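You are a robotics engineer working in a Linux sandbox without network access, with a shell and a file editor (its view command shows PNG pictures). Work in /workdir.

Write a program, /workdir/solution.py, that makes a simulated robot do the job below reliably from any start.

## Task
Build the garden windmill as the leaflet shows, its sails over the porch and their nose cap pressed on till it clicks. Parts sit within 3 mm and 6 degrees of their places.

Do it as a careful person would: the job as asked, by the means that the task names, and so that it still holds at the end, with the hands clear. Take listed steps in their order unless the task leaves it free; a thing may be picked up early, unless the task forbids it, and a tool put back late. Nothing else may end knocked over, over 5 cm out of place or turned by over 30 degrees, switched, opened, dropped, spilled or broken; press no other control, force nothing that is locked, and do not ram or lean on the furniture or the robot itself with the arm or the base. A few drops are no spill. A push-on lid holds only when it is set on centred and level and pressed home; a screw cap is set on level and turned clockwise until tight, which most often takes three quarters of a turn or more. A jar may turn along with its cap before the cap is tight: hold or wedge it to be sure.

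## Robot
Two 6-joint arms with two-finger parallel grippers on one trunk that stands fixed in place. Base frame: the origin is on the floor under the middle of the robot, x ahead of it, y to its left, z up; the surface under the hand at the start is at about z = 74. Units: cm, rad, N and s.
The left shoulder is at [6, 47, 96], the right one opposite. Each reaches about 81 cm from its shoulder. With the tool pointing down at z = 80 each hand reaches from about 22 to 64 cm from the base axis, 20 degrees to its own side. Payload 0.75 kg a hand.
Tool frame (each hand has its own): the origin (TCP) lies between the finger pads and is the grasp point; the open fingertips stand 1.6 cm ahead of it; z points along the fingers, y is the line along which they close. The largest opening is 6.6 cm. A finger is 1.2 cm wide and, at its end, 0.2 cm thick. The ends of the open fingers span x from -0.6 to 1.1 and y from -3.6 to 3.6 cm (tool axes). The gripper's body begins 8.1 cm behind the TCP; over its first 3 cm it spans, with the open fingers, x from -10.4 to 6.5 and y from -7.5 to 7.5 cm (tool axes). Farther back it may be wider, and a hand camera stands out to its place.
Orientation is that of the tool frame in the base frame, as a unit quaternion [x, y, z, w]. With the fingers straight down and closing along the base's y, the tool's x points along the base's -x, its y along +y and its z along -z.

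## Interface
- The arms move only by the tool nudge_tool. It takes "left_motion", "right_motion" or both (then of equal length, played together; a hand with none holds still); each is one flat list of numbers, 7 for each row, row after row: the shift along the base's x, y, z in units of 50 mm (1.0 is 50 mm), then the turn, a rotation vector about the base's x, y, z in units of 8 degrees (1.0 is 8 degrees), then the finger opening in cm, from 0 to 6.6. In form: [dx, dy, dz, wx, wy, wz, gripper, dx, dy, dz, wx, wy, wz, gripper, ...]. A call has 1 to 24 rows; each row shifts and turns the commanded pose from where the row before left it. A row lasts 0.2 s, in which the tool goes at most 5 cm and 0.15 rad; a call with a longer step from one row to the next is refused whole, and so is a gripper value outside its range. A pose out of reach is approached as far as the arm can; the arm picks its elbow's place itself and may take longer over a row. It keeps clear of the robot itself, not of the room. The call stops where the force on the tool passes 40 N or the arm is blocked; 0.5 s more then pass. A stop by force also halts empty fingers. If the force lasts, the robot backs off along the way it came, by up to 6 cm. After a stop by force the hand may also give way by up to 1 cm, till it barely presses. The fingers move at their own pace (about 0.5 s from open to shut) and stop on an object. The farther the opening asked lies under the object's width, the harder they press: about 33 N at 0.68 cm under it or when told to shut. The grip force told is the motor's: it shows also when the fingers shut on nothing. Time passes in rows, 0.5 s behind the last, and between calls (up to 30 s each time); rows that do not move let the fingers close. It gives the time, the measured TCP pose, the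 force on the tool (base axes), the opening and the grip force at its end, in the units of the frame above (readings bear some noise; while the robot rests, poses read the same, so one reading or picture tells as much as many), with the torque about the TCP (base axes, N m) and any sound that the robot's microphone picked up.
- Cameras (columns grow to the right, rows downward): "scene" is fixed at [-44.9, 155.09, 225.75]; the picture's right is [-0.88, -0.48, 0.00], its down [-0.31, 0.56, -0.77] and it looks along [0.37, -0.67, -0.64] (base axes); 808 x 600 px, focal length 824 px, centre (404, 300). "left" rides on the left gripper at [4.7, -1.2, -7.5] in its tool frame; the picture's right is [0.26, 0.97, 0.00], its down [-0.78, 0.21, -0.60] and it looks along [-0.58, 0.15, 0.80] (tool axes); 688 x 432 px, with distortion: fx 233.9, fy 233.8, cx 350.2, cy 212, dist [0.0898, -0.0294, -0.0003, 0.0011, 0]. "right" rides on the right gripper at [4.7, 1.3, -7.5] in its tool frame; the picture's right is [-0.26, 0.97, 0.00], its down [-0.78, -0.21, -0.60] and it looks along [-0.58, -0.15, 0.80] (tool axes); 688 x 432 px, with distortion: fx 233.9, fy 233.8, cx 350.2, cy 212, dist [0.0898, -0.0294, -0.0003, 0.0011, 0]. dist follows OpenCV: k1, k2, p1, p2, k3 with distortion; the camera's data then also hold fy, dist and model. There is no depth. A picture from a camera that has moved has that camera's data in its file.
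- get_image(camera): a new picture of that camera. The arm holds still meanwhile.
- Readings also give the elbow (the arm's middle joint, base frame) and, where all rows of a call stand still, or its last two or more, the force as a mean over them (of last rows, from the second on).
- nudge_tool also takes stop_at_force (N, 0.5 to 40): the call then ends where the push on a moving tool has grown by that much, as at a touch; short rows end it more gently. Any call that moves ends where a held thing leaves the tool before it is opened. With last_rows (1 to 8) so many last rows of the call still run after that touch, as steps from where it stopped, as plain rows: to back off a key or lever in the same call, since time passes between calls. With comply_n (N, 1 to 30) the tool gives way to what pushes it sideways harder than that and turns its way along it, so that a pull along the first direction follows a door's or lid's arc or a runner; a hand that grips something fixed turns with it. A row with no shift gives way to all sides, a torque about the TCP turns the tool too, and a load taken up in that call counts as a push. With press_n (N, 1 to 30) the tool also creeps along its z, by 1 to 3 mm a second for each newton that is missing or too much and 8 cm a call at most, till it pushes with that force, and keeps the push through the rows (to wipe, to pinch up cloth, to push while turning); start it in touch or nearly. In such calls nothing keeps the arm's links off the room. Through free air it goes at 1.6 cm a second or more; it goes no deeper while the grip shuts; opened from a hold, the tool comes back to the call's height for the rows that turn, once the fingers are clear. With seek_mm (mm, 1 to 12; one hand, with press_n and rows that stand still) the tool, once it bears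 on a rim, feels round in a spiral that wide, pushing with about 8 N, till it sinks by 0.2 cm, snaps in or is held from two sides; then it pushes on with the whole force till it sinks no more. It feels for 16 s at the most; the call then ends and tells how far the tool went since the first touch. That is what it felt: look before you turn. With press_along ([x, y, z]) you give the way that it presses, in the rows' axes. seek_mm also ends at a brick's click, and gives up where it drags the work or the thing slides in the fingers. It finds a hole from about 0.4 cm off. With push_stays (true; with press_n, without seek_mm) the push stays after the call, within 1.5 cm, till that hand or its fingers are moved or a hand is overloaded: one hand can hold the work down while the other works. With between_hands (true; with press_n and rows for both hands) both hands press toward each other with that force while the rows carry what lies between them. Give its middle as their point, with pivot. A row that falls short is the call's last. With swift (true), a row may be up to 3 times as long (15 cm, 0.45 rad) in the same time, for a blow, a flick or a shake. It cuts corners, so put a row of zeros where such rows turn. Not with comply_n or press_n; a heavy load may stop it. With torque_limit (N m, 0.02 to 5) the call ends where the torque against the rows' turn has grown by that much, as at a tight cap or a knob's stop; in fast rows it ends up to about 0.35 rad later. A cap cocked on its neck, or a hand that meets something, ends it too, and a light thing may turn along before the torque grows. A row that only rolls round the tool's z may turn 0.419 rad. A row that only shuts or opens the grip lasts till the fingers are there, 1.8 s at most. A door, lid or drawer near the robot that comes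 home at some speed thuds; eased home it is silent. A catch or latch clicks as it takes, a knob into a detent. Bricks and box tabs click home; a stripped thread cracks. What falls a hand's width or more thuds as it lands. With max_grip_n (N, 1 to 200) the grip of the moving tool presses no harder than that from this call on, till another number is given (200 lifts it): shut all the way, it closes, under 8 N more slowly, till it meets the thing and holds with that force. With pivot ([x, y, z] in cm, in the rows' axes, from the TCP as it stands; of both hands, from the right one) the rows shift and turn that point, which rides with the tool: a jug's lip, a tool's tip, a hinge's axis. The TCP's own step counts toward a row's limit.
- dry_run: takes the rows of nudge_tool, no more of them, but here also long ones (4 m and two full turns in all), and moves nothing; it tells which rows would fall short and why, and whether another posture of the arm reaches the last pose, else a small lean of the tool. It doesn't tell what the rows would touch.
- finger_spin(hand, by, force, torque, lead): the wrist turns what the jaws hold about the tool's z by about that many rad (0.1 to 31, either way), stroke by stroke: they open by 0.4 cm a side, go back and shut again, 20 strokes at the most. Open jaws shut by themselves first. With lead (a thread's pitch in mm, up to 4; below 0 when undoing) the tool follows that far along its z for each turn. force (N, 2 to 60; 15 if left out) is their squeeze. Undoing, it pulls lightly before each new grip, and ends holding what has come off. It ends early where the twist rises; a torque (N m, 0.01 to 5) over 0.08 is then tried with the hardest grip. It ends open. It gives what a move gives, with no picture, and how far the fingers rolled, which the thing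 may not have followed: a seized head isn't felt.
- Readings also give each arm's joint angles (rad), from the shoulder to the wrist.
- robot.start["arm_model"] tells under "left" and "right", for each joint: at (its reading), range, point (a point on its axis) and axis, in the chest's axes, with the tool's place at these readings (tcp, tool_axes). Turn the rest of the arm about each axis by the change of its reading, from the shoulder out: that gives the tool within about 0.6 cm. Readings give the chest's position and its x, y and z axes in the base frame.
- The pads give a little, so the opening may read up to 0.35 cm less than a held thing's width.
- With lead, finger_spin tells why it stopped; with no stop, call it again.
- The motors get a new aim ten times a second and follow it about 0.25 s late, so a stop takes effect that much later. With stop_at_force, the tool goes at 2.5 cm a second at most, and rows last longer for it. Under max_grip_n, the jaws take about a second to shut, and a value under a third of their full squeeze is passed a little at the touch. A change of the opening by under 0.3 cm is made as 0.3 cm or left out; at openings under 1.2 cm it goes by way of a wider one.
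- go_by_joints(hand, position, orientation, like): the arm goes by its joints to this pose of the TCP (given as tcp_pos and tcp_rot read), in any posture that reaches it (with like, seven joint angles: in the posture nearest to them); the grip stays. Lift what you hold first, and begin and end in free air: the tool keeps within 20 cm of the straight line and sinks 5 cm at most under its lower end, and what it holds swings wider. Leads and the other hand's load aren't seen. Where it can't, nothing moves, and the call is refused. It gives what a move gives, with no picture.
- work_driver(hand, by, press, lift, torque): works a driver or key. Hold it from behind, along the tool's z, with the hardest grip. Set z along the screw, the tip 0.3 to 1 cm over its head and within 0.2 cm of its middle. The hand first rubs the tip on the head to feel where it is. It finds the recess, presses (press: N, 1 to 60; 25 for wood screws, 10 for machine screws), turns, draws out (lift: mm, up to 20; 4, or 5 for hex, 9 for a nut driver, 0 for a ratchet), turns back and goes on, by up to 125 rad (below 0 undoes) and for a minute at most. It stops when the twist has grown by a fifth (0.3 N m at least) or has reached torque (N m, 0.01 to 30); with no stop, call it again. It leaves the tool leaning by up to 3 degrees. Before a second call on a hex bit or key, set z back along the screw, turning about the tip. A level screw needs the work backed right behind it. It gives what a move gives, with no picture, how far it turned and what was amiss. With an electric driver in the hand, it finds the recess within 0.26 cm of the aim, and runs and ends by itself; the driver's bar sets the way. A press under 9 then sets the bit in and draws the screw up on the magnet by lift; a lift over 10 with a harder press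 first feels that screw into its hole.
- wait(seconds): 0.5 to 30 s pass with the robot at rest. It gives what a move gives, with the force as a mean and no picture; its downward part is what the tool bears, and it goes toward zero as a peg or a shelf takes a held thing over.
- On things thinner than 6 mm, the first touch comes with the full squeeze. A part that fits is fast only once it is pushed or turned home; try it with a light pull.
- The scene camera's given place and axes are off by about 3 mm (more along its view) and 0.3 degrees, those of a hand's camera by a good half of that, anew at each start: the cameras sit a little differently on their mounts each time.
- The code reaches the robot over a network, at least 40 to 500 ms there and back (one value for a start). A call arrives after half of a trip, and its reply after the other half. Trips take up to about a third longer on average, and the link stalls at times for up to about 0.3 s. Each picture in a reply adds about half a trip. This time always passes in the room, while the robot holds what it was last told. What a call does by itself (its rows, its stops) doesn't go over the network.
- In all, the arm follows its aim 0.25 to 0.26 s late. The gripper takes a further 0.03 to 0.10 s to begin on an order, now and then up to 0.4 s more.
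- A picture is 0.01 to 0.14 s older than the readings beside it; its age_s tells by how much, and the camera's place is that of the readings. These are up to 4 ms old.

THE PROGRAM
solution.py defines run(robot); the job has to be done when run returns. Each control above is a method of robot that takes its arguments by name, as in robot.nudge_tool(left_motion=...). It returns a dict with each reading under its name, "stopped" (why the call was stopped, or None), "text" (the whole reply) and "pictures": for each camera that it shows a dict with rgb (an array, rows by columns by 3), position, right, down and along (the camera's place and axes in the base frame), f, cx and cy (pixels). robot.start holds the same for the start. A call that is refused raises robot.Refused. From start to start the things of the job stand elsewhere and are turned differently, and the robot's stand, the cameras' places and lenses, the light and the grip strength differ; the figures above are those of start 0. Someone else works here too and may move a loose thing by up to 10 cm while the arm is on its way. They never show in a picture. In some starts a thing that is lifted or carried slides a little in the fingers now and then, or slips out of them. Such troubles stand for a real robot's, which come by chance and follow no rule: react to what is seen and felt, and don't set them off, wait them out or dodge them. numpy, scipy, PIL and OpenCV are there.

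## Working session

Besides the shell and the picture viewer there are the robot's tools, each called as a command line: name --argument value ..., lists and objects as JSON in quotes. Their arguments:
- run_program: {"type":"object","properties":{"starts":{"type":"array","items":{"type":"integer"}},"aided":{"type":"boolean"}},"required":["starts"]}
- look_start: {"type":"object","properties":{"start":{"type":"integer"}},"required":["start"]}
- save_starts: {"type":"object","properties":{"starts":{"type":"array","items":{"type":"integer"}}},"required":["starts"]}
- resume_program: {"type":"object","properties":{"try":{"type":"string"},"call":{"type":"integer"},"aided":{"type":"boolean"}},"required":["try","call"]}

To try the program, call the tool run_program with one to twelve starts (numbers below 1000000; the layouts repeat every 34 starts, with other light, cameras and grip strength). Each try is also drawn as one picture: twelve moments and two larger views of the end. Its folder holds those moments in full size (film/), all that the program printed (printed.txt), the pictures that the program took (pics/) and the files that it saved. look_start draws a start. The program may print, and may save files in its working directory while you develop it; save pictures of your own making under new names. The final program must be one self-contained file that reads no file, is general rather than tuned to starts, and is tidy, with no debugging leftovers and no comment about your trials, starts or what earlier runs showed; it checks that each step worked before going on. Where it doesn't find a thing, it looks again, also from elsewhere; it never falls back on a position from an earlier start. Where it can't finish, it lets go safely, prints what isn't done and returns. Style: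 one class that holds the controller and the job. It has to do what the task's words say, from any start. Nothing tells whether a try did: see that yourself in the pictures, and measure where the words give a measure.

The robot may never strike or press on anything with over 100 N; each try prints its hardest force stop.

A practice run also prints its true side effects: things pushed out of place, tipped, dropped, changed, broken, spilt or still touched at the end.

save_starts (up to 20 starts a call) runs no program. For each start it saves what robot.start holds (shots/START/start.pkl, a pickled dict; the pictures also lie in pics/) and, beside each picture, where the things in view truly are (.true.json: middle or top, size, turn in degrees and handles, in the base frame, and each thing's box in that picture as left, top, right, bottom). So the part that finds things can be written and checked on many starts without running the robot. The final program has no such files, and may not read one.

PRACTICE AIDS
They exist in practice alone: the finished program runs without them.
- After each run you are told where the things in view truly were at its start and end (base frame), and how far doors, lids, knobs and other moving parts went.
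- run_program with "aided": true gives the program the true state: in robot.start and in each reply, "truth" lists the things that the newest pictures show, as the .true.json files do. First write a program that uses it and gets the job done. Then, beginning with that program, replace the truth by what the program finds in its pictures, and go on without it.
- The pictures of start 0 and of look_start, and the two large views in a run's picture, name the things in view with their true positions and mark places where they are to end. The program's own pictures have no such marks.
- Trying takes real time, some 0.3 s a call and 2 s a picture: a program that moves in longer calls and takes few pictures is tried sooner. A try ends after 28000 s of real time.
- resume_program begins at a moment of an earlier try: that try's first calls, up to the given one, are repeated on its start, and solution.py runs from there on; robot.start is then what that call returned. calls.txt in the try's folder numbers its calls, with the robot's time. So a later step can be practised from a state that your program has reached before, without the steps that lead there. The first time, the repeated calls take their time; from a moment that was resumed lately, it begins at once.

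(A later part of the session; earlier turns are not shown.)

```bash
cd /workdir && cat src/g_plan.py
```

```text
    # ------------------------------------------------------------ planning

    def obstacles(self, but=()):
        wall = [] if self.table is None else [(SHED_WALL, self.table)]
        return [(part.model.bulk, self.pose_of(name)) for name, part in self.parts.items() if name not in but] + wall

    def arm_balls(self, hand, postures, balls, told=False):
        """Centres, for each posture, and radii of the forearm's balls and of these, which ride with the tool.

        They are where they are believed to be, or where the robot's own readings tell.
        """
        arm = self.arms[hand]
        base, offsets = (SHOULDERS[hand], 0) if told else (arm.base, arm.offsets)
        frames = joint_frames(postures + offsets)
        centres = [apply(base @ frames[j], some[:, :3]) for j, some in ((3, FOREARM_BALLS), (5, balls))]
        return np.concatenate(centres, -2), np.r_[FOREARM_BALLS[:, 3], balls[:, 3]]

    def clearance(self, hand, postures, balls, obstacles, alone=False):
        """For each posture, how near the arm comes to the obstacles, the table, the robot's base or the other arm."""
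        centres, radii = self.arm_balls(hand, postures, balls)
        gap = np.min([gaps(centres, radii, obstacles), (centres[..., Z] - radii).min(1) - TABLE,
                      gaps(*self.arm_balls(hand, postures, balls, True), [(PLATFORM, np.eye(4))])], axis=0)
        other = self.arms[OTHER[hand]]
        theirs = self.arm_balls(OTHER[hand], other.joints, np.vstack([HAND_BALLS, finger_balls(other.width)]))
        for centre, size in () if alone else zip(*theirs):
            near = length(centres[:, -1] - centre) < 35
            gap[near] = np.minimum(gap[near], (length(centres[near] - centre) - radii).min(1) - size - 0.5)
        return gap

    def body(self, hand):
        """The balls that stand for a hand and what it holds."""
        arm = self.arms[hand]
        if not arm.load:
            return hand_balls(max(arm.width, arm.opening))
        return np.vstack([hand_balls(arm.width), load_balls(self.parts[arm.load].model, self.hold(hand))])

    def hold(self, hand):
        """The pose of the held part in the tool's axes."""
        return self.arms[hand].mount @ self.parts[self.arms[hand].load].pose

    def route(self, hand, goal):
        """Postures that lead to the goal well clear of everything; ways grow from both ends till two of them meet."""
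        arm = self.arms[hand]
        balls, obstacles, ends = self.body(hand), self.obstacles([arm.load]), np.array([arm.joints, goal])
        places, least = place_of(self.tool(hand, ends)), self.clearance(hand, ends, balls, obstacles)

        def clear(start, end):
            track = np.linspace(start, end, int(strides(np.linspace(start, end, 9), 1, 0.07).sum()) + 2)
            away = np.maximum(length(place_of(self.tool(hand, track))[:, None] - places),
                              length(track[:, None] - ends) / 0.1)
            needed = np.minimum(np.interp(attempt, (60, 400), (1.8, 0.8)),
                                (least - 0.3 + away / (4 + attempt / 8)).min(1))
            return all((self.clearance(hand, track[some], balls, obstacles) > needed[some]).all()
                       for some in (np.s_[::-6], np.s_[:]))

        ways = [[end[None]] for end in ends]
        for attempt in range(1000):
            ours, theirs = ways[attempt % 2], ways[1 - attempt % 2]
            way, daring = ours[self.random.integers(len(ours)) * (attempt > 8)], min(attempt // 9, 3)
            if attempt:
                tool, (rise, back, fold) = self.tool(hand, way[-1]), self.random.random(3)
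                shift = UP * (16 * rise ** 2 if daring else 2.5 * attempt + 1)
                shift += daring * (self.random.normal(size=3) * (2, 2, 1) - 4 * back * tool[:3, Z])
                stop = self.joints_for(hand, shifted(tool, shift))
                if attempt > 60 and attempt % 4 > 1:
                    stop = way[-1] + self.random.normal(size=6) * self.random.random(6) * 0.4
                stop = np.clip(stop, JOINT_LOW, JOINT_HIGH)
                way = np.vstack([way, stop + (PARKED - stop) * fold ** 4 * (daring > 0)])
                if not clear(*way[-2:]):
                    continue
                ours.append(way)
            for other in sorted(theirs, key=lambda other: length(other[-1] - way[-1]))[:5]:
                if clear(way[-1], other[-1]):
                    stops = np.vstack([way, other[::-1]])[::-1 if attempt % 2 else 1]
                    return resample(stops, np.arange(len(stops)), np.arange(8 * len(stops) - 7) / 8)
        raise RuntimeError("there is no clear way")

    def open_wide(self, hand, *postures):
        """Opens empty jaws, for the camera's sake, as far as they stay clear here and in these postures."""
        if not self.arms[hand].grip:
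            postures, obstacles = np.array([self.arms[hand].joints, *postures]), self.obstacles()
            self.set_jaws(hand, max(np.linspace(WIDEST, 1.6, 6), key=lambda opening: min(
                0.8, *self.clearance(hand, postures, hand_balls(opening), obstacles))))

    def travel(self, hand, goal, pace=3.5):
        """Takes an arm to a posture by a clear way."""
        self.open_wide(hand, goal)
        self.follow(hand, self.route(hand, goal), pace)
        self.open_wide(hand)

    def park(self, hand):
        if not self.arms[hand].parked:
            self.travel(hand, PARKED)
            self.arms[hand].parked = True

    def viewpoints(self, hand, point, distance):
        """Clear postures in which the hand's camera has this point just beyond the fingertips."""
        heading, pitch, roll = np.mgrid[0:360:20, -20:90:20, -150:151:75].reshape(3, -1) * DEG
        tools = spin(Z, heading) @ spin(Y, np.pi - pitch) @ spin(Z, roll)
        target = self.arms[hand].mount @ spin(X, 20 * DEG) @ move(z=distance)
        postures = self.joints_for(hand, shifted(tools, point - place_of(tools @ target)))
        postures = postures[joint_room(postures) > 0.1]
        return postures[self.clearance(hand, postures, hand_balls(WIDEST), self.obstacles()) > 2.5]

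    def vantage(self, hand, point, names, but=(), sweep=np.zeros(3)):
        """The clear posture from which the hand's camera tells best where these parts are around a point, if any.

        It leaves the other hand and its load room to move by `sweep`.
        """
        postures = np.vstack([self.viewpoints(hand, point, distance) for distance in (14, 19, 26)])
        cameras, other = self.camera(hand, postures), self.arms[OTHER[hand]]
        sights = place_of(cameras) - point
        centres, radii = self.arm_balls(OTHER[hand], other.joints, HAND_BALLS)
        lines = point + np.linspace(0, 1, 12)[:, None, None, None] * sights[:, None]
        usable = (length(lines - centres) > radii + 1).all((0, 2)) & (unit(sights)[:, Z] > 0.25)
        for eye in but:
            usable &= unit(sights) @ unit(eye - point) < 0.85
        for share in (0.5, 1) if other.load and len(postures) else ():
            nearer = self.joints_for(hand, shifted(self.tool(hand, postures), -share * sweep))
            load = MODELS[other.load].bulk, self.pose_of(other.load)
            usable &= self.clearance(hand, nearer, hand_balls(WIDEST), [load]) > 2
        best = Bag(doubt=np.inf, posture=None)
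        for k in self.random.permutation(np.flatnonzero(usable))[:40]:
            view, doubt = changed(self.arms[hand].view, pose=cameras[k], jaws=self.jaws(cameras[k])), 0
            for name in names:
                pose = self.pose_of(name)
                motion = visible_edges(view, self.scene_of(view, name)).motion @ adjoint(inv(pose) @ move(*point))
                doubt += np.trace(inv(0.1 * motion.T @ motion + np.diag(np.repeat([0.3, 0.05], 3) ** -2))[:3, :3])
            doubt *= 1 + 0.2 * np.abs(postures[k] - self.arms[hand].joints).max()
            if doubt < best.doubt:
                best = Bag(doubt=doubt, posture=postures[k])
        return best.posture

    def strain(self, hand, tools, out, spare):
        """The cost of holding these tool poses and of leaving them by `out`.

        It is infinite beyond the joints' range, and where the arm hasn't so much reach to spare.
        """
        stations = np.array([tools, shifted(tools, out), drawn_back(tools, out, STAND_OFF)])
        room = joint_room(self.joints_for(hand, stations)).min(0)
        left = REACH - length(place_of(stations @ inv(LINKS[5]) - self.arms[hand].base)).max(0)
        cost = 1.5 * (np.exp(-np.abs(room) / 0.15) + np.exp(-np.abs(left)))
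        return np.where((room > 0.02) & (left > spare), cost, np.inf)

    def station(self, name, poses, out=LIFT * UP, costs=0, obstacles=None, spare=0):
        """Poses at which a part may be taken or left, with the cost of each hand's grips at each."""
        thing = MODELS[name]
        tools = poses[:, None] @ np.array([grip.pose for grip in thing.grips])
        table = np.array([self.strain(hand, tools, out, spare) for hand in HANDS]) + np.reshape(costs, (-1, 1))
        table += [grip.cost / 2 for grip in thing.grips]
        obstacles = self.obstacles(self.pile(name)) if obstacles is None else obstacles
        return Bag(thing=thing, poses=poses, out=out, spare=spare, tools=tools, table=table,
                   tested=np.zeros(table.shape, bool), obstacles=obstacles)

    def source(self, name, skew=0):
        """The station where a part lies, to be gripped askew by this angle; after failures, other grips get a turn."""
        station = self.station(name, self.pose_of(name) @ MODELS[name].likes @ spin(Z, skew))
        station.table += self.random.random((2, 1, len(station.thing.grips))) * 0.5 * self.failures.count(name)
        return station

    def goal(self, name, seats, costs=0):
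        station = self.station(name, np.array([self.seat_pose(seat) for seat in seats]),
                               self.entry(seats[0])[:3, :3] @ seats[0].start, costs)
        station.seats = seats
        return station

    def has_room(self, station, side, number, grip):
        """Whether the hand can come to a grip at a station, shut and leave it; if not, that grip is struck."""
        tool, hand, thing = station.tools[number, grip], HANDS[side], station.thing
        if not station.tested[side, number, grip]:
            same = np.abs(station.tools - tool).max((2, 3)) < 0.01
            station.tested[side, same] = True
            postures = self.joints_for(hand, drawn_back(tool, station.out, np.array([0, 0.4, 1])[:, None] * STAND_OFF))
            tests = ((postures, thing.grips[grip].opening, [(thing.bulk, station.poses[number])]),
                     (postures[:1], thing.grips[grip].width + 0.4, []))
            rooms = (self.clearance(hand, some, hand_balls(opening, station.spare), station.obstacles + own, True)
                     for some, opening, own in tests)
            if any(room.min() < 0.1 for room in rooms):
                station.table[side, same] = np.inf
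        return np.isfinite(station.table[side, number, grip])

    def choose(self, *stations):
        """The first leg of the cheapest way to carry a part from station to station, or None."""
        while True:
            legs, rest = [], 0
            for here, there in list(zip(stations, stations[1:]))[::-1]:
                arriving = there.table + np.reshape(rest, (-1, 1))
                leaving = here.table + arriving.min(1, keepdims=True)
                legs, rest = [(here, there, leaving, arriving)] + legs, leaving.min((0, 2))
            if np.isinf(rest.min()):
                return None
            number, stops = rest.argmin(), []
            for here, there, leaving, arriving in legs:
                side, grip = divmod(leaving[:, number].argmin(), leaving.shape[2])
                stops.append((here, side, number, grip))
                number = arriving[side, :, grip].argmin()
                stops.append((there, side, number, grip))
            if all(self.has_room(*stop) for stop in stops):
                (here, side, start, grip), (_, _, end, _) = stops[:2]
                return Bag(cost=rest.min(), hand=HANDS[side], grip=here.thing.grips[grip], start=start, end=end)

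    def free_spots(self, name, keep_off=()):
        """The station of the places where a part may wait: its holder, or clear spots of the table, best upright."""
        if name in HOLDERS:
            slots = [SEATS[other] for other in RAILINGS if name in RAILINGS and not self.mounted(other)]
            return self.goal(name, [changed(seat, pose=seat.pose @ like)
                                    for seat in [HOLDERS[name]] + slots for like in MODELS[name].likes])
        rests, rolls = np.array([np.eye(4), *TOPPLED.get(name, [])]), name == "finial"
        stances = self.random.uniform((22, -60, -np.pi), (68, 60, np.pi), (12000, 3))
        balls = np.vstack([load_balls(MODELS[name], rest) for rest in rests])
        balls = balls[np.unique((balls[:, :2] / 1.5).round(), axis=0, return_index=True)[1]]
        centres = apply(standing(stances), balls[:, :3] * (1, 1, 0))
        yards = [(YARD, pose) for pose in (self.pose_of("foot"), *keep_off)]
        gap = gaps(centres, balls[:, 3], self.obstacles([name]) + yards, 6)
        clear = np.flatnonzero((gap > 1.8) & self.on_table(centres, 8 if rolls else 3).all(1))
        clear = np.sort(clear[np.unique(stances[clear] // (4, 4, 1.6), axis=0, return_index=True)[1]])[:300]
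        if not len(clear):
            raise RuntimeError(f"there is no room for the {name}")
        poses = standing(stances[clear]) @ rests[clear % len(rests)]
        distances = length(place_of(poses - self.pose_of(name)))
        costs = 2 * np.exp(rolls - gap[clear] / 2) + 0.01 * distances + 2 * (1 - poses[:, Z, Z])
        return self.goal(name, [spot_at(pose) for pose in poses], costs)

    def backing(self, roof, obstacles, spare=0):
        """For each hand, the grip with which the other one can hold the cap against it, or None."""
        plans = []
        for side in range(2):
            station = self.station("cap", roof[None], obstacles=obstacles, spare=spare)
            station.table[side] = np.inf
            plans.append(self.choose(station, station))
        return plans

    def prospect(self, name, foot, spare):
        """The station of a part's seat as it will be in its turn, on a foot that stands within `spare` of this pose."""
        poses, seat = dict(foot=foot), SEATS[name]
        for other in STEPS[:STEPS.index(name)]:
            poses[other] = poses[SEATS[other].on] @ SEATS[other].pose
        pose, mill = poses[seat.on] @ seat.pose, [(MODELS[other].bulk, at) for other, at in poses.items()]
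        fixtures = self.obstacles(["foot"] + STEPS)
        goal = self.station(name, pose[None], (pose @ seat.lead)[:3, :3] @ seat.start, 0, fixtures + mill, spare)
        for side, plan in enumerate(self.backing(poses["roof"], fixtures + mill, spare) if name == "nose" else ()):
            goal.table[side] += plan.cost if plan else np.inf
        return changed(goal, fixtures=fixtures, mill=mill)

    def toil(self, foot, sources, spare, limit=np.inf, moved=()):
        """How awkward the building is with the foot within `spare` of this pose; the count ends past the limit."""
        total = 0
        for name, source in sources.items():
            goal, nearer = self.prospect(name, foot, spare), spare * unit(place_of(source.poses[0] - foot))
            source = changed(source, table=source.table.copy(), tested=source.tested & False,
                             obstacles=goal.fixtures + [(bulk, shifted(pose, nearer)) for bulk, pose in goal.mill])
            direct = name not in moved and self.choose(source, goal)
            if name == "deck":  # too wide to be passed from hand to hand on the crowded table
                goal.table[int(place_of(source.poses[0])[Y] > 0)] = np.inf
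            plan = direct or self.choose(goal, goal)
            total += plan.cost if plan else np.inf
            if plan and not direct and name not in moved:
                walled_in = np.isfinite(sources[name].table).any() and not self.choose(source, source)
                total += DETOUR * (20 if name in ("shaft", "finial") else 8 if walled_in else 1)
            if total >= limit:
                break
        return total

    def site(self):
        """The best place to build: the stances that lead the foot there, and the parts that lie in its way."""
        here = stance_of(self.pose_of("foot"))
        sources = {name: self.source(name) for name in sorted(STEPS, key=lambda name: len(MODELS[name].grips))}
        names = FIXTURES + [name for name in STEPS if not self.parts[name].seat]
        outlines = [apply(self.pose_of(name), MODELS[name].bulk.points) * (1, 1, 0) for name in names]
        outlines = [some[np.unique(some.round(), axis=0, return_index=True)[1]] for some in outlines]
        first, points = np.cumsum([0] + [len(some) for some in outlines[:-1]]), np.vstack(outlines)

        def room(stances):
            x, y, _ = np.abs(apply(inv(standing(stances)), points)).T
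            return np.minimum.reduceat(np.maximum(x, y).min(1), first) - 7.5

        needed = np.minimum(room(here[None]) - 0.2, [4 if name == "finial" else 1.5 for name in names])
        best = Bag(cost=self.toil(standing(here), sources, 1.2), legs=[], way=[], blockers=[])
        moves = stance_change(here, np.mgrid[30:50:3, -28:18:3, -np.pi:np.pi:20 * DEG].reshape(3, -1).T)
        efforts = 4 + 0.1 * length(moves * (1, 1, 5))
        for effort, change in sorted(zip(efforts, moves.tolist())):
            there, options = here + change, []
            if effort + 4 > best.cost or not self.on_table(there[None], 9):
                continue
            crowding = np.minimum.reduceat(length(points[:, :2] - there[:2]), first) < 12
            for legs in ([there], [np.r_[there[:2], here[2]], there], [np.r_[here[:2], there[2]], there]):
                way = resample([here, *legs], np.linspace(0, 1, len(legs) + 1), np.linspace(0, 1, 25))
                blockers = [name for name, hit, near in zip(names, room(way) < needed, crowding)
                            if hit or near and name in STEPS[2:]]
                if not set(blockers) & set(FIXTURES):
                    options.append(Bag(cost=effort + 0.3 * len(legs) + DETOUR * len(blockers), legs=legs,
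                                       way=standing(way), blockers=blockers))
            option = min(options, key=lambda option: option.cost, default=best)
            if option.cost + 4 < best.cost:
                option.cost += self.toil(standing(there), sources, 2.5, best.cost - option.cost, option.blockers)
                best = min(best, option, key=lambda option: option.cost)
        return best
```

```bash
cd /workdir && cat src/f_motion.py
```

```text
    # ------------------------------------------------------------ moving

    def note(self, reply):
        """Takes in the readings of a reply; the TCP's place refines the rounded joint angles."""
        for hand, arm in self.arms.items():
            joints = np.delete(reply[f"{hand}_joint angles"], 2) * JOINT_SIGNS[hand]
            tcp = place_of(joint_frames(joints)[-1])
            rest = reply[f"{hand}_tcp_pos"] - place_of(SHOULDERS[hand]) - tcp
            self.set_joints(hand, joints + np.linalg.pinv(joint_motion(joints, move(*tcp))[:3]) @ rest)
            arm.width = reply[f"{hand}_grip_width"]
        if "thud" in reply["text"]:
            self.shaken = STEPS
        self.snapped |= self.mounted("red") and any(sound in reply["text"] for sound in ("snap", "click"))
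        return reply

    def aims(self, hand, joints, ways):
        """The aims for these postures, with the hand's load and the push that it is to keep up."""
        arm = self.arms[hand]
        return aims_for(joints, ways, arm.push + (0, 0, self.parts[arm.load].model.weight if arm.load else 0, 0, 0, 0))

    def check_move(self, hands, reply):
        """Raises if a move was cut short, or if something holds a hand back that isn't meant to push."""
        if reply["stopped"] or any("out of reach" in key for key in reply):
            for arm in self.arms.values():
                arm.aim, arm.in_step = arm.joints, False
            raise RuntimeError(f"the move was cut short ({reply['stopped'] or 'out of reach'})")
        for hand in hands:
            arm = self.arms[hand]
            due = np.clip(arm.joints, *(arm.joints + arm.aim - self.aims(hand, arm.joints, way) for way in (1, -1)))
            if length(place_of(self.tool(hand, due) - self.tool(hand))) > 1.5 and not arm.push.any():
                arm.in_step = False
                raise RuntimeError(f"the {hand} hand has met something")
        return reply

    def drive(self, **aims):
        """Sends the aims of one arm's joints, or of both arms', as rows."""
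        tracks = {hand: np.vstack([self.arms[hand].aim, rows]) for hand, rows in aims.items()}
        cuts = np.ceil(np.max([strides(track, 4.5, 0.14) for track in tracks.values()], axis=0) + 1e-9)
        times = np.cumsum(np.r_[0, np.repeat(1 / cuts, cuts.astype(int))])
        for first in range(0, len(times) - 1, 24):
            orders = {}
            for hand, track in tracks.items():
                track = resample(track, np.arange(len(track)), times[first:first + 25])
                shifts, turns = tool_steps(track)
                self.arms[hand].aim = track[-1]
                rows = np.c_[shifts / 5, turns / (8 * DEG), np.full(len(shifts), self.arms[hand].opening)]
                orders[f"{hand}_motion"] = rows.ravel().tolist()
            reply = self.check_move(aims, self.note(self.robot.nudge_tool(**orders)))
        return reply

    def set_aim(self, hand, aim):
        """Sets the aims of the joints exactly, or by rows where the robot declines that."""
        pose, arm = SHOULDERS[hand] @ joint_frames(aim)[-1], self.arms[hand]
        turn, like = Rotation.from_matrix(pose[:3, :3]).as_quat(), np.insert(aim * JOINT_SIGNS[hand], 2, 0)
        try:
            reply = self.note(self.robot.go_by_joints(
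                hand=hand, position=place_of(pose).tolist(), orientation=turn.tolist(), like=like.tolist()))
        except self.robot.Refused:
            self.trace("refused")
            return self.drive(**{hand: [aim]})
        arm.aim, arm.in_step = aim, True
        return self.check_move([hand], reply)

    def set_jaws(self, hand, opening):
        arm = self.arms[hand]
        if opening != arm.opening or opening > arm.width + 0.5:
            arm.opening = opening
            self.drive(**{hand: [arm.aim]})

    def posture(self, hand, tool):
        """The joint angles for a pose of the tool; raises if it is out of reach."""
        joints = self.joints_for(hand, tool)
        if np.min(joint_room(joints)) < -0.1:
            raise RuntimeError("a pose is out of reach")
        return joints

    def follow(self, hand, postures, pace):
        """Goes through these postures at so many cm a row, starting and ending gently."""
        arm = self.arms[hand]
        if not arm.in_step:
            self.set_aim(hand, self.aims(hand, arm.joints, 0))
        track = np.vstack([arm.joints, postures])
        marks = np.cumsum(np.r_[0, strides(track, pace, 0.13) + 1e-9])
        speeds = np.ones(int(marks[-1]) + 2)
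        speeds[[0, -1]] = 0.5
        track = resample(track, marks, np.cumsum(np.r_[0, speeds]) * marks[-1] / speeds.sum())
        ways = np.clip(np.diff(track, axis=0) / 0.0005, -1, 1)
        arm.parked = False
        return self.drive(**{hand: self.aims(hand, track, np.vstack([0.8 * ways[0], ways]))})

    def glide(self, hand, tool, pace=1.0):
        """Takes the tool straight to this pose."""
        start = self.tool(hand) @ PAD
        way = start @ twist(np.linspace(0, untwist(inv(start) @ tool @ PAD), 13)[1:]) @ inv(PAD)
        return self.follow(hand, self.posture(hand, way), pace)

    def back_off(self, hand, ends, pace=1.0):
        """Takes the tool straight to the first of these poses that is within reach, if any."""
        usable = joint_room(self.joints_for(hand, np.array(ends))) > -0.09
        if usable.any():
            self.glide(hand, ends[usable.argmax()], pace)

    def edge_to(self, hand, joints, straight=False):
        """A short, exact move. To go straight after a turn of direction, it first takes up the friction."""
        start = self.arms[hand].joints
        ways = np.clip((joints - start) / 0.001, -1, 1)
        if straight:
            self.set_aim(hand, self.aims(hand, start, 0.7 * ways))
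        return self.set_aim(hand, self.aims(hand, joints, ways))

    def poise(self, hand, tool, back):
        """Brings the tool exactly to a pose in free air, every joint coming from the side that `back` lies on."""
        goal = self.posture(hand, tool)
        away = self.posture(hand, shifted(tool, back)) - goal
        self.edge_to(hand, goal + np.copysign(np.maximum(np.abs(away), RUN_UP), away))
        self.edge_to(hand, goal)
```

```bash
cd /workdir && sed -n 1,300p src/e_belief.py
```

```text
# ---------------------------------------------------------------- the job

def seat_on(base, pose, rim, lead=np.eye(4), aside=(0, 0), yields=False, hinge=None, drop=0, enough=0.25,
            play=(0.03, 0.03, 0.015, 0.002, 0.002, 0.016)):
    """A part's place on another.

    The part comes in against the z of `lead`, which are axes on it, from a start that may lie aside, and may first
    touch `rim` short of its place. A base that yields gives way to a light push, maybe by tipping about the x of
    `hinge`. The part goes the last `drop` by its own weight, and counts as in from `enough` on. `play` is how loosely
    it sits.
    """
    return Bag(on=base, pose=pose, rim=rim, lead=lead, start=np.r_[aside, rim + 2], yields=yields, hinge=hinge,
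               short=drop + 0.1 * yields, enough=enough, play=play)


def spot_at(pose):
    return seat_on(None, pose, 0.1, level_axes(pose), enough=0.45, play=(0.3, 0.3, 0.02, 0.002, 0.002, 0.05))


STOREYS = ["large", "medium", "small"]
SAILS = ["cream", "red"]
FIXTURES = ["rack", "block", "leaflet"]
FITTINGS = ["porch", "finial"] + RAILINGS
STEPS = ["porch", "deck"] + RAILINGS + STOREYS + ["floor", "shaft", "roof", "cream", "red", "nose", "finial"]
SEATS = dict(
    porch=seat_on("foot", move(0, -5.775, 1.42), 0.5, aside=(0, -1.8), play=(0.05, 0.05, 0.015, 0.002, 0.002, 0.025)),
    deck=seat_on("foot", move(z=5.8), 1.4), large=seat_on("deck", move(z=1.8), 1.4),
    medium=seat_on("large", move(z=4.4), 1.4), small=seat_on("medium", move(z=4.2), 1.4),
    floor=seat_on("small", move(z=4.0), 1.4),
    shaft=seat_on("floor", move(0, 2.85, 2.6) @ spin(X, np.pi / 2), 0.8, move(0, -0.8, 3.5) @ spin(X, -np.pi / 2),
                  play=(0.05, 0.05, 0.02, 0.006, 0.01, 0.015)),
    roof=seat_on("floor", move(z=1.8), 1.6, play=(0.06, 0.06, 0.02, 0.003, 0.003, 0.012)),
    cream=seat_on("shaft", move(z=7.6), 3.3, yields=True, play=(0.03, 0.03, 0.08, 0.03, 0.03, 0.03)),
    red=seat_on("shaft", upright(0, 0, 8.8, np.pi / 2), 2.1, yields=True, play=(0.03, 0.03, 0.08, 0.03, 0.03, 0.04)),
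    finial=seat_on("roof", move(0, -0.1, 3.0), 1.1, drop=0.3, enough=0.55, play=(0.05, 0.05, 0.03, 0.03, 0.03, 0.03)),
    nose=seat_on("shaft", move(z=10.0), 0.9, yields=True, enough=0.45, play=(0.03, 0.03, 0.05, 0.02, 0.02, 0.02)),
    **{name: seat_on("deck", turn @ move(0, -7.7, 0.8), 0.77, yields=True, hinge=turn @ move(y=-4.8), enough=0.3,
                     play=(0.025, 0.025, 0.015, 0.02, 0.002, 0.008))
       for name, turn in zip(RAILINGS, spin(Z, np.arange(8) * np.pi / 4))})
HOLDERS = dict(
    shaft=seat_on("block", move(z=0.6), 2.6, play=(0.05, 0.05, 0.02, 0.025, 0.025, 0.03)),
    **{name: seat_on("rack", place, 0.7, play=(0.05, 0.03, 0.02, 0.01, 0.005, 0.01))
       for name, place in zip(RAILINGS, RACK_PLACES)})
# Parts that look nearly the same turned so many ways.
LOOKALIKES = dict(foot=4, deck=2, porch=2, floor=2, roof=2, large=2, medium=2, small=2)
SEARCH_ORDER = ["red", "leaflet", "deck", "rack", "cream", "floor", *STOREYS, "roof", "block",
                "porch", "finial", "nose"]
# Where the left hand overlooks the table: x, y, heading and pitch. The right hand mirrors it.
OUTLOOKS = ((30, 13, -15, -5), (40, 13, -15, 4), (50, 14, -18, 17),
            (52, 38, -15, 15), (42, 42, -15, 3), (30, 42, -15, -5))
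YARD = solid_set([(lathe(12, (21, 0), (21, 9)), "slab")], 50)  # the room that is kept free round the foot
SHED_WALL = solid_set([(box(-99, 99, -99, -TABLE_HALF[Y] - 4, 0, 99), "rack")], 99)

SCRAPE = np.array([1, 1, 8])  # how far the foot's sole slides for each unit of its x, y and yaw
DRAG = 8.0  # the push that slides the foot, in N
STAND_OFF = 3.5  # how far from a part the jaws come straight toward it
LIFT = 3.5
PATIENCE = 12  # failures at one step before the job is given up
FOUND, CLEAR = 0.25, 0.29  # the share of its edges by which a part counts as seen, and as seen clearly
SURE = 0.47  # the merit of a find that needs no second look
DETOUR = 2.0  # the cost of setting a part down on its way

# Spreads of a pose: along x, y and z, then about them.
SLIP = (0.3, 0.03, 0.3, 0.03, 0.15, 0.02)  # of a part that has slid in the fingers
NUDGE = (0.5, 0.5, 0.02, 0.002, 0.002, 0.12)  # of one that has been pushed over the table
TIP = (0.03, 0.05, 0.03, 0.1, 0.015, 0.005)  # of one that has tipped about an edge
JOLT = (0.4, 0.4, 0.3, 0.08, 0.08, 0.1)  # of one that has moved in any way
GLIMPSE = (6, 6, 0.02, 0.002, 0.002, 0.2)  # of one that has been seen before the arms are known
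ARM_DOUBTS = dict(base=(0.35, 0.35, 0.35, 0.007, 0.007, 0.007), offsets=(0.015, 0.015, 0.015, 0.045, 0.04, 0.045),
                  mount=(0.17, 0.17, 0.35, 0.003, 0.003, 0.003), sway=(0.025, 0.025, 0.025, 0.002, 0.002, 0.002))


class Windmill:
    """The controller and the job.

    `parts` and `arms` hold what is believed. Each has slots of six errors in the covariance `doubt`. Things in `unsure`
    are looked for again, and those in `shaken` are looked over, before the work goes on.
    """

    def __init__(self, robot):
        self.robot = robot
        self.random = np.random.default_rng(0)
        self.parts, self.arms, self.reversible, self.table = {}, {}, {}, None
        self.unsure, self.shaken, self.failures, self.reviewed = [], [], [], None
        self.sited = self.snapped = self.trued = False
        names = [(hand, kind) for hand in HANDS for kind in ARM_DOUBTS] + ["foot"] + STEPS + FIXTURES
        self.slots = {name: slice(6 * k, 6 * k + 6) for k, name in enumerate(names)}
        self.doubt = np.zeros((6 * len(names), 6 * len(names)))
        for hand in HANDS:
            joints = np.delete(robot.start["arm_model"][hand]["at"], 2) * JOINT_SIGNS[hand]
            mount = inv(SHOULDERS[hand] @ joint_frames(joints)[-1]) @ camera_pose(robot.start["pictures"][hand])
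            self.arms[hand] = Bag(base=SHOULDERS[hand], offsets=np.zeros(6), mount=mount, sway=np.eye(4),
                                  told_mount=mount, joints=joints, aim=joints, in_step=False, parked=False,
                                  opening=WIDEST, width=WIDEST, gauge=0, load=None, grip=None, origin=None, tries=0,
                                  push=np.zeros(6))
        self.doubt_arms()

    # ------------------------------------------------------------ what is believed to be where

    def doubt_arms(self):
        """Takes the arms to be known no better than their readings tell."""
        for hand in HANDS:
            for kind, spread in ARM_DOUBTS.items():
                self.tie((hand, kind), np.diag(np.square(spread)))

    def mistrust_arms(self):
        """Allows that what has been learnt about the arms is wrong, so that the next pictures can set it right."""
        for hand in HANDS:
            for kind, share in dict(base=0.6, offsets=0.15, mount=1).items():
                slot = self.slots[hand, kind]
                self.doubt[slot, slot] += np.diag(np.square(ARM_DOUBTS[kind])) * share ** 2

    def tie(self, name, noise, source=None):
        """Makes the error of a state that of `source`, a linear map of all errors, plus noise."""
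        slot = self.slots[name]
        source = np.zeros((6, len(self.doubt))) if source is None else source
        shared = source @ self.doubt
        self.doubt[slot], self.doubt[:, slot] = shared, shared.T
        self.doubt[slot, slot] = shared @ source.T + noise

    def loosen(self, name, spread, axes=np.eye(4)):
        """Allows that a part, with what rests on it, has moved by about this much, in axes given from its own."""
        root = np.zeros((len(self.doubt), 6))
        for other in self.pile(name):
            root[self.slots[other]] = adjoint(inv(self.pose_of(other)) @ self.pose_of(name) @ axes) * spread
        self.doubt += root @ root.T

    def pile(self, name):
        """A part and all that rests on it."""
        return [name] + [top for other, part in self.parts.items() if part.on == name for top in self.pile(other)]

    def pass_to(self, name, hand):
        """Takes a part to ride with this hand from now on, or with none."""
        part, pose, motion = self.parts[name], self.pose_of(name), self.part_motion(name)
        self.arms[hand or part.hand].load = hand and name
        if hand:
            pose, motion = inv(self.camera(hand)) @ pose, motion - self.hand_motion(hand, pose)
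            part.on = part.seat = None
        part.pose, part.hand = pose, hand
        self.tie(name, 0, motion)

    def enter(self, name, pose, spread, on=None, axes=np.eye(4)):
        """Takes a part to be at this pose, resting on another part or else on the table."""
        source = adjoint(inv(pose) @ self.pose_of(on)) @ self.part_motion(on) if on else None
        self.parts[name] = Bag(model=MODELS[name], pose=pose, hand=None, on=on, seat=None)
        self.tie(name, 0, source)
        self.loosen(name, spread, axes)

    def set_down(self, name, pose, spread):
        """Takes a part to rest at about this pose, on the table or on or against a pair of sails that lies there."""
        corners = apply(pose, MODELS[name].corners)
        sole = corners[corners[:, Z] < corners[:, Z].min() + 0.05]
        on, level, heights = None, 0, np.array([0.39, 0.6, 1.2])
        for sails in self.parts.keys() & SAILS if name in ("finial", "nose") else ():
            probes = np.r_[sole.mean(0)[:2], TABLE - 0.1] + np.outer(heights, UP)
            away = distance_to(MODELS[sails].bulk, apply(inv(self.pose_of(sails)), probes))
            if away.min() < 1.5:
                on, level = sails, max(level, *heights * (away < 0.05))
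        self.enter(name, shifted(pose, (TABLE + level - sole[:, Z].min()) * UP),
                   (spread, spread, 0.2 if on else 0.02, 0.002, 0.002, 0.08), axes=inv(pose) @ move(*sole.mean(0)))
        self.parts[name].on = on

    def chain(self, name):
        """A part and those that bear it, as far as they sit in seats."""
        return [name] + (self.chain(self.parts[name].on) if self.parts[name].seat else [])

    def seat(self, name, seat):
        """Takes a part to sit in a seat, as loosely as that lets it."""
        self.enter(name, self.seat_pose(seat), seat.play, seat.on, seat.lead)
        self.parts[name].seat = seat

    def mounted(self, name):
        return name in self.parts and self.parts[name].seat is SEATS.get(name, False)

    def aloft(self, name):
        """Whether a part is believed to be higher than it lies while it waits."""
        highest = 1.3 if name in ("finial", "nose", *HOLDERS) else 0.3
        return name in SEATS and self.pose_of(name)[Z, 3] > TABLE + highest

    def settle(self):
        """Takes the parts of the mill to have sunk back into their seats after a touch, each within its play."""
        seats = {name: self.parts[name].seat for name in self.pile("foot") if self.parts[name].seat}
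        offs = [self.off_seat(name, seat) * (1, 1, 0, 0, 0, 1) for name, seat in seats.items()]
        for (name, seat), off in zip(seats.items(), offs):
            self.seat(name, seat)
            kept = np.clip(off / seat.play, -1.5, 1.5) * seat.play
            self.parts[name].pose = self.entry(seat) @ twist(kept) @ inv(seat.lead)

    def allow_lean(self, seat):
        """Allows that the parts under a seat have given way a little to a push."""
        for base in self.chain(seat.on):
            tilt = 0.01 if self.parts[base].seat else 0
            self.loosen(base, (0.02, 0.02, 0.04, tilt, tilt, 0.007))

    def seat_pose(self, seat):
        return self.pose_of(seat.on) @ seat.pose if seat.on else seat.pose

    def entry(self, seat):
        """Axes at the end of a part's way into a seat; z points back along that way."""
        return self.seat_pose(seat) @ seat.lead

    def off_seat(self, name, seat):
        """The twist by which a part lies off a seat, in the axes of its entry."""
        return untwist(inv(self.entry(seat)) @ self.pose_of(name) @ seat.lead)

    def entered(self, name, seat):
        """Whether a part is at least part of the way into a seat."""
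        off = self.off_seat(name, seat)
        return length(off[:2]) < 0.5 and length(off[3:]) < 0.2 and -0.5 < off[Z] < seat.rim + 0.4

    def upset_of(self, name):
        """The part at the bottom of those that bear this one, and how it may have been disturbed."""
        base = self.chain(name)[-1]
        return {base: (JOLT if self.parts[base].on else NUDGE, level_axes(self.pose_of(base)))}

    def set_joints(self, hand, joints):
        """Notes a new posture; the part of the arm's error that depends on posture fades with the change."""
        arm, slot = self.arms[hand], self.slots[hand, "sway"]
        kept = np.exp(-length(joints - arm.joints) / 0.6)
        arm.joints, arm.sway = joints, twist(kept * untwist(arm.sway))
        self.tie((hand, "sway"), (1 - kept ** 2) * np.diag(np.square(ARM_DOUBTS["sway"])),
                 kept * np.eye(len(self.doubt))[slot])

    def tool(self, hand, joints=None):
        arm = self.arms[hand]
        return arm.base @ joint_frames((arm.joints if joints is None else joints) + arm.offsets)[-1] @ arm.sway

    def camera(self, hand, joints=None):
        return self.tool(hand, joints) @ self.arms[hand].mount

    def joints_for(self, hand, tool):
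        arm = self.arms[hand]
        return solve_joints(inv(arm.base) @ tool @ inv(arm.sway)) - arm.offsets

    def pose_of(self, name):
        """A part's pose in the base frame; that of a held part is kept from the hand's camera."""
        part = self.parts[name]
        return self.camera(part.hand) @ part.pose if part.hand else part.pose

    def hand_motion(self, hand, pose):
        """How all errors move a pose that rides with the hand's camera, in that pose's axes."""
        arm, motion, into = self.arms[hand], np.zeros((6, len(self.doubt))), inv(pose)
        for kind, axes in (("base", arm.base), ("sway", self.tool(hand)), ("mount", self.camera(hand))):
            motion[:, self.slots[hand, kind]] = adjoint(into @ axes)
        motion[:, self.slots[hand, "offsets"]] = joint_motion(arm.joints + arm.offsets, inv(arm.base) @ pose)
        return motion

    def part_motion(self, name):
        """How all errors move a part, in its own axes."""
        hand = self.parts[name].hand
        motion = self.hand_motion(hand, self.pose_of(name)) if hand else np.zeros((6, len(self.doubt)))
        motion[:, self.slots[name]] = np.eye(6)
        return motion

    def correct(self, motion, information, pull):
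        """The Kalman update for evidence about the twist that `motion` maps the errors to."""
        shared = self.doubt @ motion.T
        gain = shared @ inv(np.eye(len(motion)) + information @ motion @ shared)
        self.doubt -= gain @ information @ shared.T
        self.doubt = (self.doubt + self.doubt.T) / 2
        steps = (gain @ pull).reshape(-1, 6)
        for name, step, change in zip(self.slots, steps, twist(steps)):
            if name in self.parts:
                self.parts[name].pose = self.parts[name].pose @ change
            elif isinstance(name, tuple):
                arm, kind = vars(self.arms[name[0]]), name[1]
                arm[kind] = arm[kind] + step if kind == "offsets" else arm[kind] @ change

    # ------------------------------------------------------------ seeing

    def snap(self, hand):
        """A new picture from a hand's camera, with the fingers masked."""
        arm = self.arms[hand]
        view = develop(self.robot.get_image(camera=hand)["pictures"][hand])
        self.set_joints(hand, solve_joints(inv(SHOULDERS[hand]) @ view.pose @ inv(arm.told_mount)))
        view.hand, view.joints, view.pose, view.whole = hand, arm.joints, self.camera(hand), view.free.copy()
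        view.jaws, arm.view = self.jaws(view.pose), view
        for corners in (FINGER, KNUCKLE):
            for jaw in np.split(jaw_points(corners, arm.width), 2):
                blank_out(view, view.free, apply(inv(arm.mount), jaw), 5)
        return view

    def jaws(self, camera):
        """All four fingers as bodies, in a camera's axes."""
        return [(JAW, inv(camera) @ self.tool(hand) @ np.diag([1, side, 1, 1]) @ move(y=arm.width / 2))
                for hand, arm in self.arms.items() for side in (1, -1)]

    def recall(self, view):
        """Puts the belief about an arm into the posture in which it took this picture."""
        self.set_joints(view.hand, view.joints)
        view.pose = self.camera(view.hand)

    def scene(self, view, thing, pose, but=None):
        """A thing at this pose and, behind it in the list, the parts that may overlap it in the picture."""
        into = inv(view.pose)
        bodies = [(thing, into @ pose)]
        bodies += [(part.model, into @ self.pose_of(name)) for name, part in self.parts.items() if name != but]
        bodies += view.jaws
        boxes = [project(view, apply(at, solids.corners)) for solids, at in bodies]
        return [body for body, corners in zip(bodies, boxes)
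```

```bash
cd /workdir && sed -n 300,520p src/e_belief.py
```

```text
        return [body for body, corners in zip(bodies, boxes)
                if (corners.min(0) <= boxes[0].max(0)).all() and (corners.max(0) >= boxes[0].min(0)).all()]

    def scene_of(self, view, name):
        return self.scene(view, MODELS[name], self.pose_of(name), name)

    def observe(self, view, name, guess=None, upset=None):
        """Fits a part to a picture and, if it is found there, learns from it. Gives the fit or None.

        An upset is a spread and axes by which the part may have moved; it counts if the picture clearly says so.
        """
        view.pose, pose = self.camera(view.hand), self.pose_of(name)
        if self.parts[name].hand == view.hand:
            view = changed(view, free=view.whole)
        motion = self.part_motion(name) - self.hand_motion(view.hand, pose)
        noise = self.fit_noise(view, self.parts[name].model, pose)
        spread, bodies = motion @ self.doubt @ motion.T + noise, self.scene_of(view, name)
        if guess is None:
            fit = fit_body(view, bodies, spread, self.random)
        else:
            fit = fit_body(view, [(self.parts[name].model, guess)], 100 * noise, self.random)
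            fit.pull += fit.information @ untwist(inv(pose) @ view.pose @ guess)
        moved, least = 0, 1.3 * support(fit) + 0.7 if fit else 0
        for scale in (0.3, 1, 1) if upset else ():
            root = adjoint(upset[1]) * upset[0] * scale
            other = fit_body(view, bodies, spread + root @ root.T, self.random)
            if other and other.quality > CLEAR and support(other) > least:
                fit, moved, least = other, scale, 1.1 * support(other)
        part = self.parts[name]
        if upset and (part.hand or part.on) and fit and fit.quality < CLEAR:
            jump = far_fit(view, bodies, spread, upset, 2 * support(fit) + 10, self.random)
            if jump is not None:
                self.trace("jump", name, untwist(inv(upset[1]) @ jump @ upset[1]))
                part.pose = part.pose @ jump
                self.loosen(name, np.multiply(upset[0], 2), inv(jump) @ upset[1])
                return self.observe(view, name)
        if moved:
            self.trace("upset", name, moved, fit.step, support(fit))
            self.loosen(name, np.multiply(upset[0], moved), upset[1])
        if fit:
            fit.found = fit.quality > FOUND
            if fit.found:
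                damping = inv(np.eye(6) + fit.information @ noise)
                self.correct(motion, damping @ fit.information, damping @ fit.pull)
        return fit

    def look(self, hand, **upsets):
        """Takes a picture and learns from every part in it, the largest first and those that may have moved last."""
        view, ranks = self.snap(hand), {}
        for name, part in self.parts.items():
            points = apply(inv(view.pose) @ self.pose_of(name), part.model.bulk.points)
            pixels = project(view, points)
            pixels = pixels[lookup(view.whole if part.hand else view.free, pixels) > 0]
            if len(pixels) > 2 and name != "leaflet" and length(points).min() < 45:
                may_have_moved = bool(upsets.keys() & self.chain(name))
                ranks[name] = may_have_moved, name not in upsets, -length(np.ptp(pixels, axis=0))
        names = sorted(ranks, key=ranks.get)
        fits = {name: self.observe(view, name) for name in names if not ranks[name][0]}
        seen = {self.chain(name)[-1] for name, fit in fits.items() if fit and fit.found}
        missed = {self.chain(name)[-1] for name, fit in fits.items() if fit} - seen
        if len(missed) > len(seen) + 2:  # they can't all have moved
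            self.trace("blind", hand, missed, seen)
            self.mistrust_arms()
            fits = {}
        fits.update({name: self.observe(view, name, upset=upsets.get(name)) for name in names if name not in fits})
        view.fits, view.found = fits, [name for name, fit in fits.items() if fit and fit.found]
        return view

    def pin(self, motion, off, spread):
        """Learns that a twist, believed to be `off`, is in fact nil within this spread."""
        information = np.diag(np.power(spread, -2.0))
        self.correct(motion, information, -information @ off)

    @staticmethod
    def fit_noise(view, thing, pose):
        """The error that a fit keeps however many edges it has, from blur and flaws of the model."""
        sight = place_of(inv(pose) @ view.pose) - thing.middle
        across = 0.004 + 0.1 * length(sight) / view.f
        noise = np.diag(np.repeat([across ** 2, (0.001 + 0.7 * across / thing.radius) ** 2], 3))
        noise[:3, :3] += np.outer(sight, sight) * (0.7 * across / thing.radius) ** 2
        return adjoint(move(*thing.middle)) @ noise @ adjoint(move(*thing.middle)).T

    def mark_claimed(self, views, under=()):
        """Marks what known parts account for; those named as `under` count as ground to stand on."""
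        for view in views:
            view.pose = self.camera(view.hand, view.joints)
            view.unclaimed, view.ground = view.free.copy(), view.wood.copy()
            for name, part in self.parts.items():
                mask = np.ones_like(view.free) if name in under else view.unclaimed
                for corners, _ in part.model.bulk.shapes:
                    blank_out(view, mask, apply(inv(view.pose) @ self.pose_of(name), corners), 1)
                for paint in np.unique(part.model.paints, axis=0) if name in under else ():
                    like = likeness(view, view.tone[mask == 0], paint, np.float32(1))
                    view.ground[mask == 0] = np.maximum(view.ground[mask == 0], like)

    def on_table(self, points, margin=0.5):
        return (np.abs(apply(inv(self.table), points)) < TABLE_HALF - margin)[..., :2].all(-1)

    def judge(self, found, thing, rest=np.eye(4), slack=1.5):
        """Fits a thing to the pictures near a pose that its colours suggest; gives the merit of that find."""
        root = adjoint(inv(rest)) * (0.3, 0.3, 0.15, 0.01, 0.01, 0.02 + 0.2 / thing.radius) * slack
        fits = [fit_body(view, self.scene(view, thing, found.pose), root @ root.T, self.random)
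                for view in found.views]
        found.fits, found.rest = [fit for fit in fits if fit], rest
        counts = np.array([len(fit.weights) for fit in found.fits])
        quality = counts @ [fit.quality for fit in found.fits] / (20 + counts.sum())
        found.merit = quality + 0.5 * found.score * counts.any()
        self.trace("cand", thing.key, place_of(found.pose), yaw_of(found.pose) / DEG, found.score, found.merit, found.pose[Z, Z])
        return found.merit

    def locate(self, views, thing, allowed, rests=(np.eye(4),), slack=1.5):
        """The best place on the table for a thing by colours and edges, or None if there is no good one."""
        best = None
        for rest in rests:
            for rank, found in enumerate(search(views, thing, rest, self.random, allowed)):
                if rank >= (4 if best and best.merit > SURE else 10):
                    break
                if found.score > 0.01 and self.judge(found, thing, rest, slack) > (best.merit if best else 0.27):
                    best = found
        if best:
            step = max(best.fits, key=lambda fit: fit.quality * fit.weights.sum()).step
            best.pose = standing(stance_of(best.pose @ twist(step) @ inv(best.rest))) @ best.rest
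        return best

    def locate_fallen(self, views, thing, last, home):
        """The best pose for a thing that has fallen from `last`: home in its seat, or on other things."""
        chart, finds = relief(self.obstacles(), place_of(last)), []
        bodies = [(part.model, part.pose) for part in self.parts.values()]
        for view in views:
            view.ground, view.unclaimed = as_expected(view, bodies), view.free
        guesses = [search_fallen(views, thing, last, chart, self.random) for _ in range(5)] + [home, last] * 2
        for pose in [*guesses, *tumbled(thing, np.repeat(guesses, 6, axis=0), chart, 0.35, self.random)]:
            spread = np.diag(np.square(JOLT))
            for view in self.random.permutation(views):
                fit = fit_body(view, self.scene(view, thing, pose), spread, self.random)
                if fit and fit.quality > FOUND:
                    pose, spread = pose @ twist(fit.step), inv(inv(spread) + 0.002 * fit.information)
            score = np.mean([match(view, templates(thing), pose[None]) for view in views])
            found = Bag(pose=pose, views=views, score=score)
            if score > 0.01 and sunk_in(chart, thing, pose) < 0.9 and self.judge(found, thing, slack=0.5) > SURE:
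                finds.append(found)
        return max(finds, key=lambda found: sum(map(support, found.fits)), default=None)

    def learn_from(self, views, names):
        """Learns from pictures of a round that the arms have just ended."""
        for view in views:
            self.recall(view)
            for name in names:
                self.observe(view, name)
        for view in views:
            self.recall(self.arms[view.hand].view)

    def face_right_way(self, views, name):
        """Turns the belief about a nearly symmetric part the way the colours say, and notes if they leave doubt."""
        turns = LOOKALIKES[name]
        ways, misses = spin(Z, np.arange(turns) * 2 * np.pi / (turns * MODELS[name].turns)), 0
        for view in views:
            view.pose = self.camera(view.hand, view.joints)
            (thing, pose), *others = self.scene_of(view, name)
            misses += mismatches(view, [[(thing, pose @ way)] + others for way in ways], apply(pose, thing.corners))
        self.relabel(name, ways[misses.argmin()])
        self.reversible[name] = np.diff(np.sort(misses))[0] < 45 * turns
        self.trace("facing", name, misses - misses.min())

    def relabel(self, name, turn):
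        """Gives a part new axes, as where a turn leaves it the same."""
        self.parts[name].pose = self.parts[name].pose @ turn
        self.tie(name, 0, adjoint(inv(turn)) @ np.eye(len(self.doubt))[self.slots[name]])

    def anchor_cameras(self, views):
        """Finds the foot with each hand's camera, which sets the arms' geometry roughly right."""
        self.mark_claimed(views)
        sightings = []
        for hand in HANDS:
            finds = [self.locate([view], MODELS["foot"], ahead, slack=3) for view in views if view.hand == hand]
            found = max(filter(None, finds), key=lambda found: found.merit * len(found.fits[0].weights) ** 0.3)
            sightings.append((found.views[0], inv(found.views[0].pose) @ found.pose))
        pose = sightings[0][0].pose @ sightings[0][1]
        for _ in range(2):
            self.doubt_arms()
            self.enter("foot", standing(stance_of(pose)), GLIMPSE)
            for view, seen in sightings:
                self.recall(view)
                quarters = round((yaw_of(pose) - yaw_of(view.pose @ seen)) / (np.pi / 2))
                self.observe(view, "foot", seen @ spin(Z, quarters * np.pi / 2))
            self.learn_from(views, ["foot"])
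            pose = self.pose_of("foot")
        self.mark_claimed(views)
        self.table = find_table(views)

    def discover(self, views, name, allowed, fallen=False):
        """Looks for a thing in the pictures and enters it anew, with whatever sits on it."""
        seats = {other: seat for other, seat in HOLDERS.items() if seat.on == name}
        known = dict(self.parts)
        if name in known:
            seats = {other: known[other].seat for other in self.pile(name)[1:] if self.chain(other)[-1] == name}
        self.parts = {other: part for other, part in known.items() if other not in (name, *seats)}
        self.mark_claimed(views, under=SAILS if name in ("finial", "nose") else ())
        thing = laden(name, seats)
        found = self.locate(views, thing, allowed, [np.eye(4), *TOPPLED.get(name, [])], 6 if name == "leaflet" else 1.5)
        perched = fallen and self.locate_fallen(views, thing, known[name].pose, self.seat_pose(SEATS[name]))
        self.parts = known
        if perched and found:
            apart = place_of(perched.pose - found.pose)
            perched = apart[Z] > 0.3 and (length(apart) < 2 or perched.merit > found.merit + 0.1) and perched
        if perched:
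            found = perched
            self.enter(name, found.pose, np.multiply(JOLT, 0.4))
        elif found:
            self.set_down(name, found.pose, 3 if name == "leaflet" else 0.3)
            if name in LOOKALIKES and not seats:
                self.face_right_way(found.views, name)
        if found:
            for other, seat in seats.items():
                self.seat(other, seat)
            self.learn_from(found.views, [name, *seats])
        return found

    def trace(self, *what):
        pass
```

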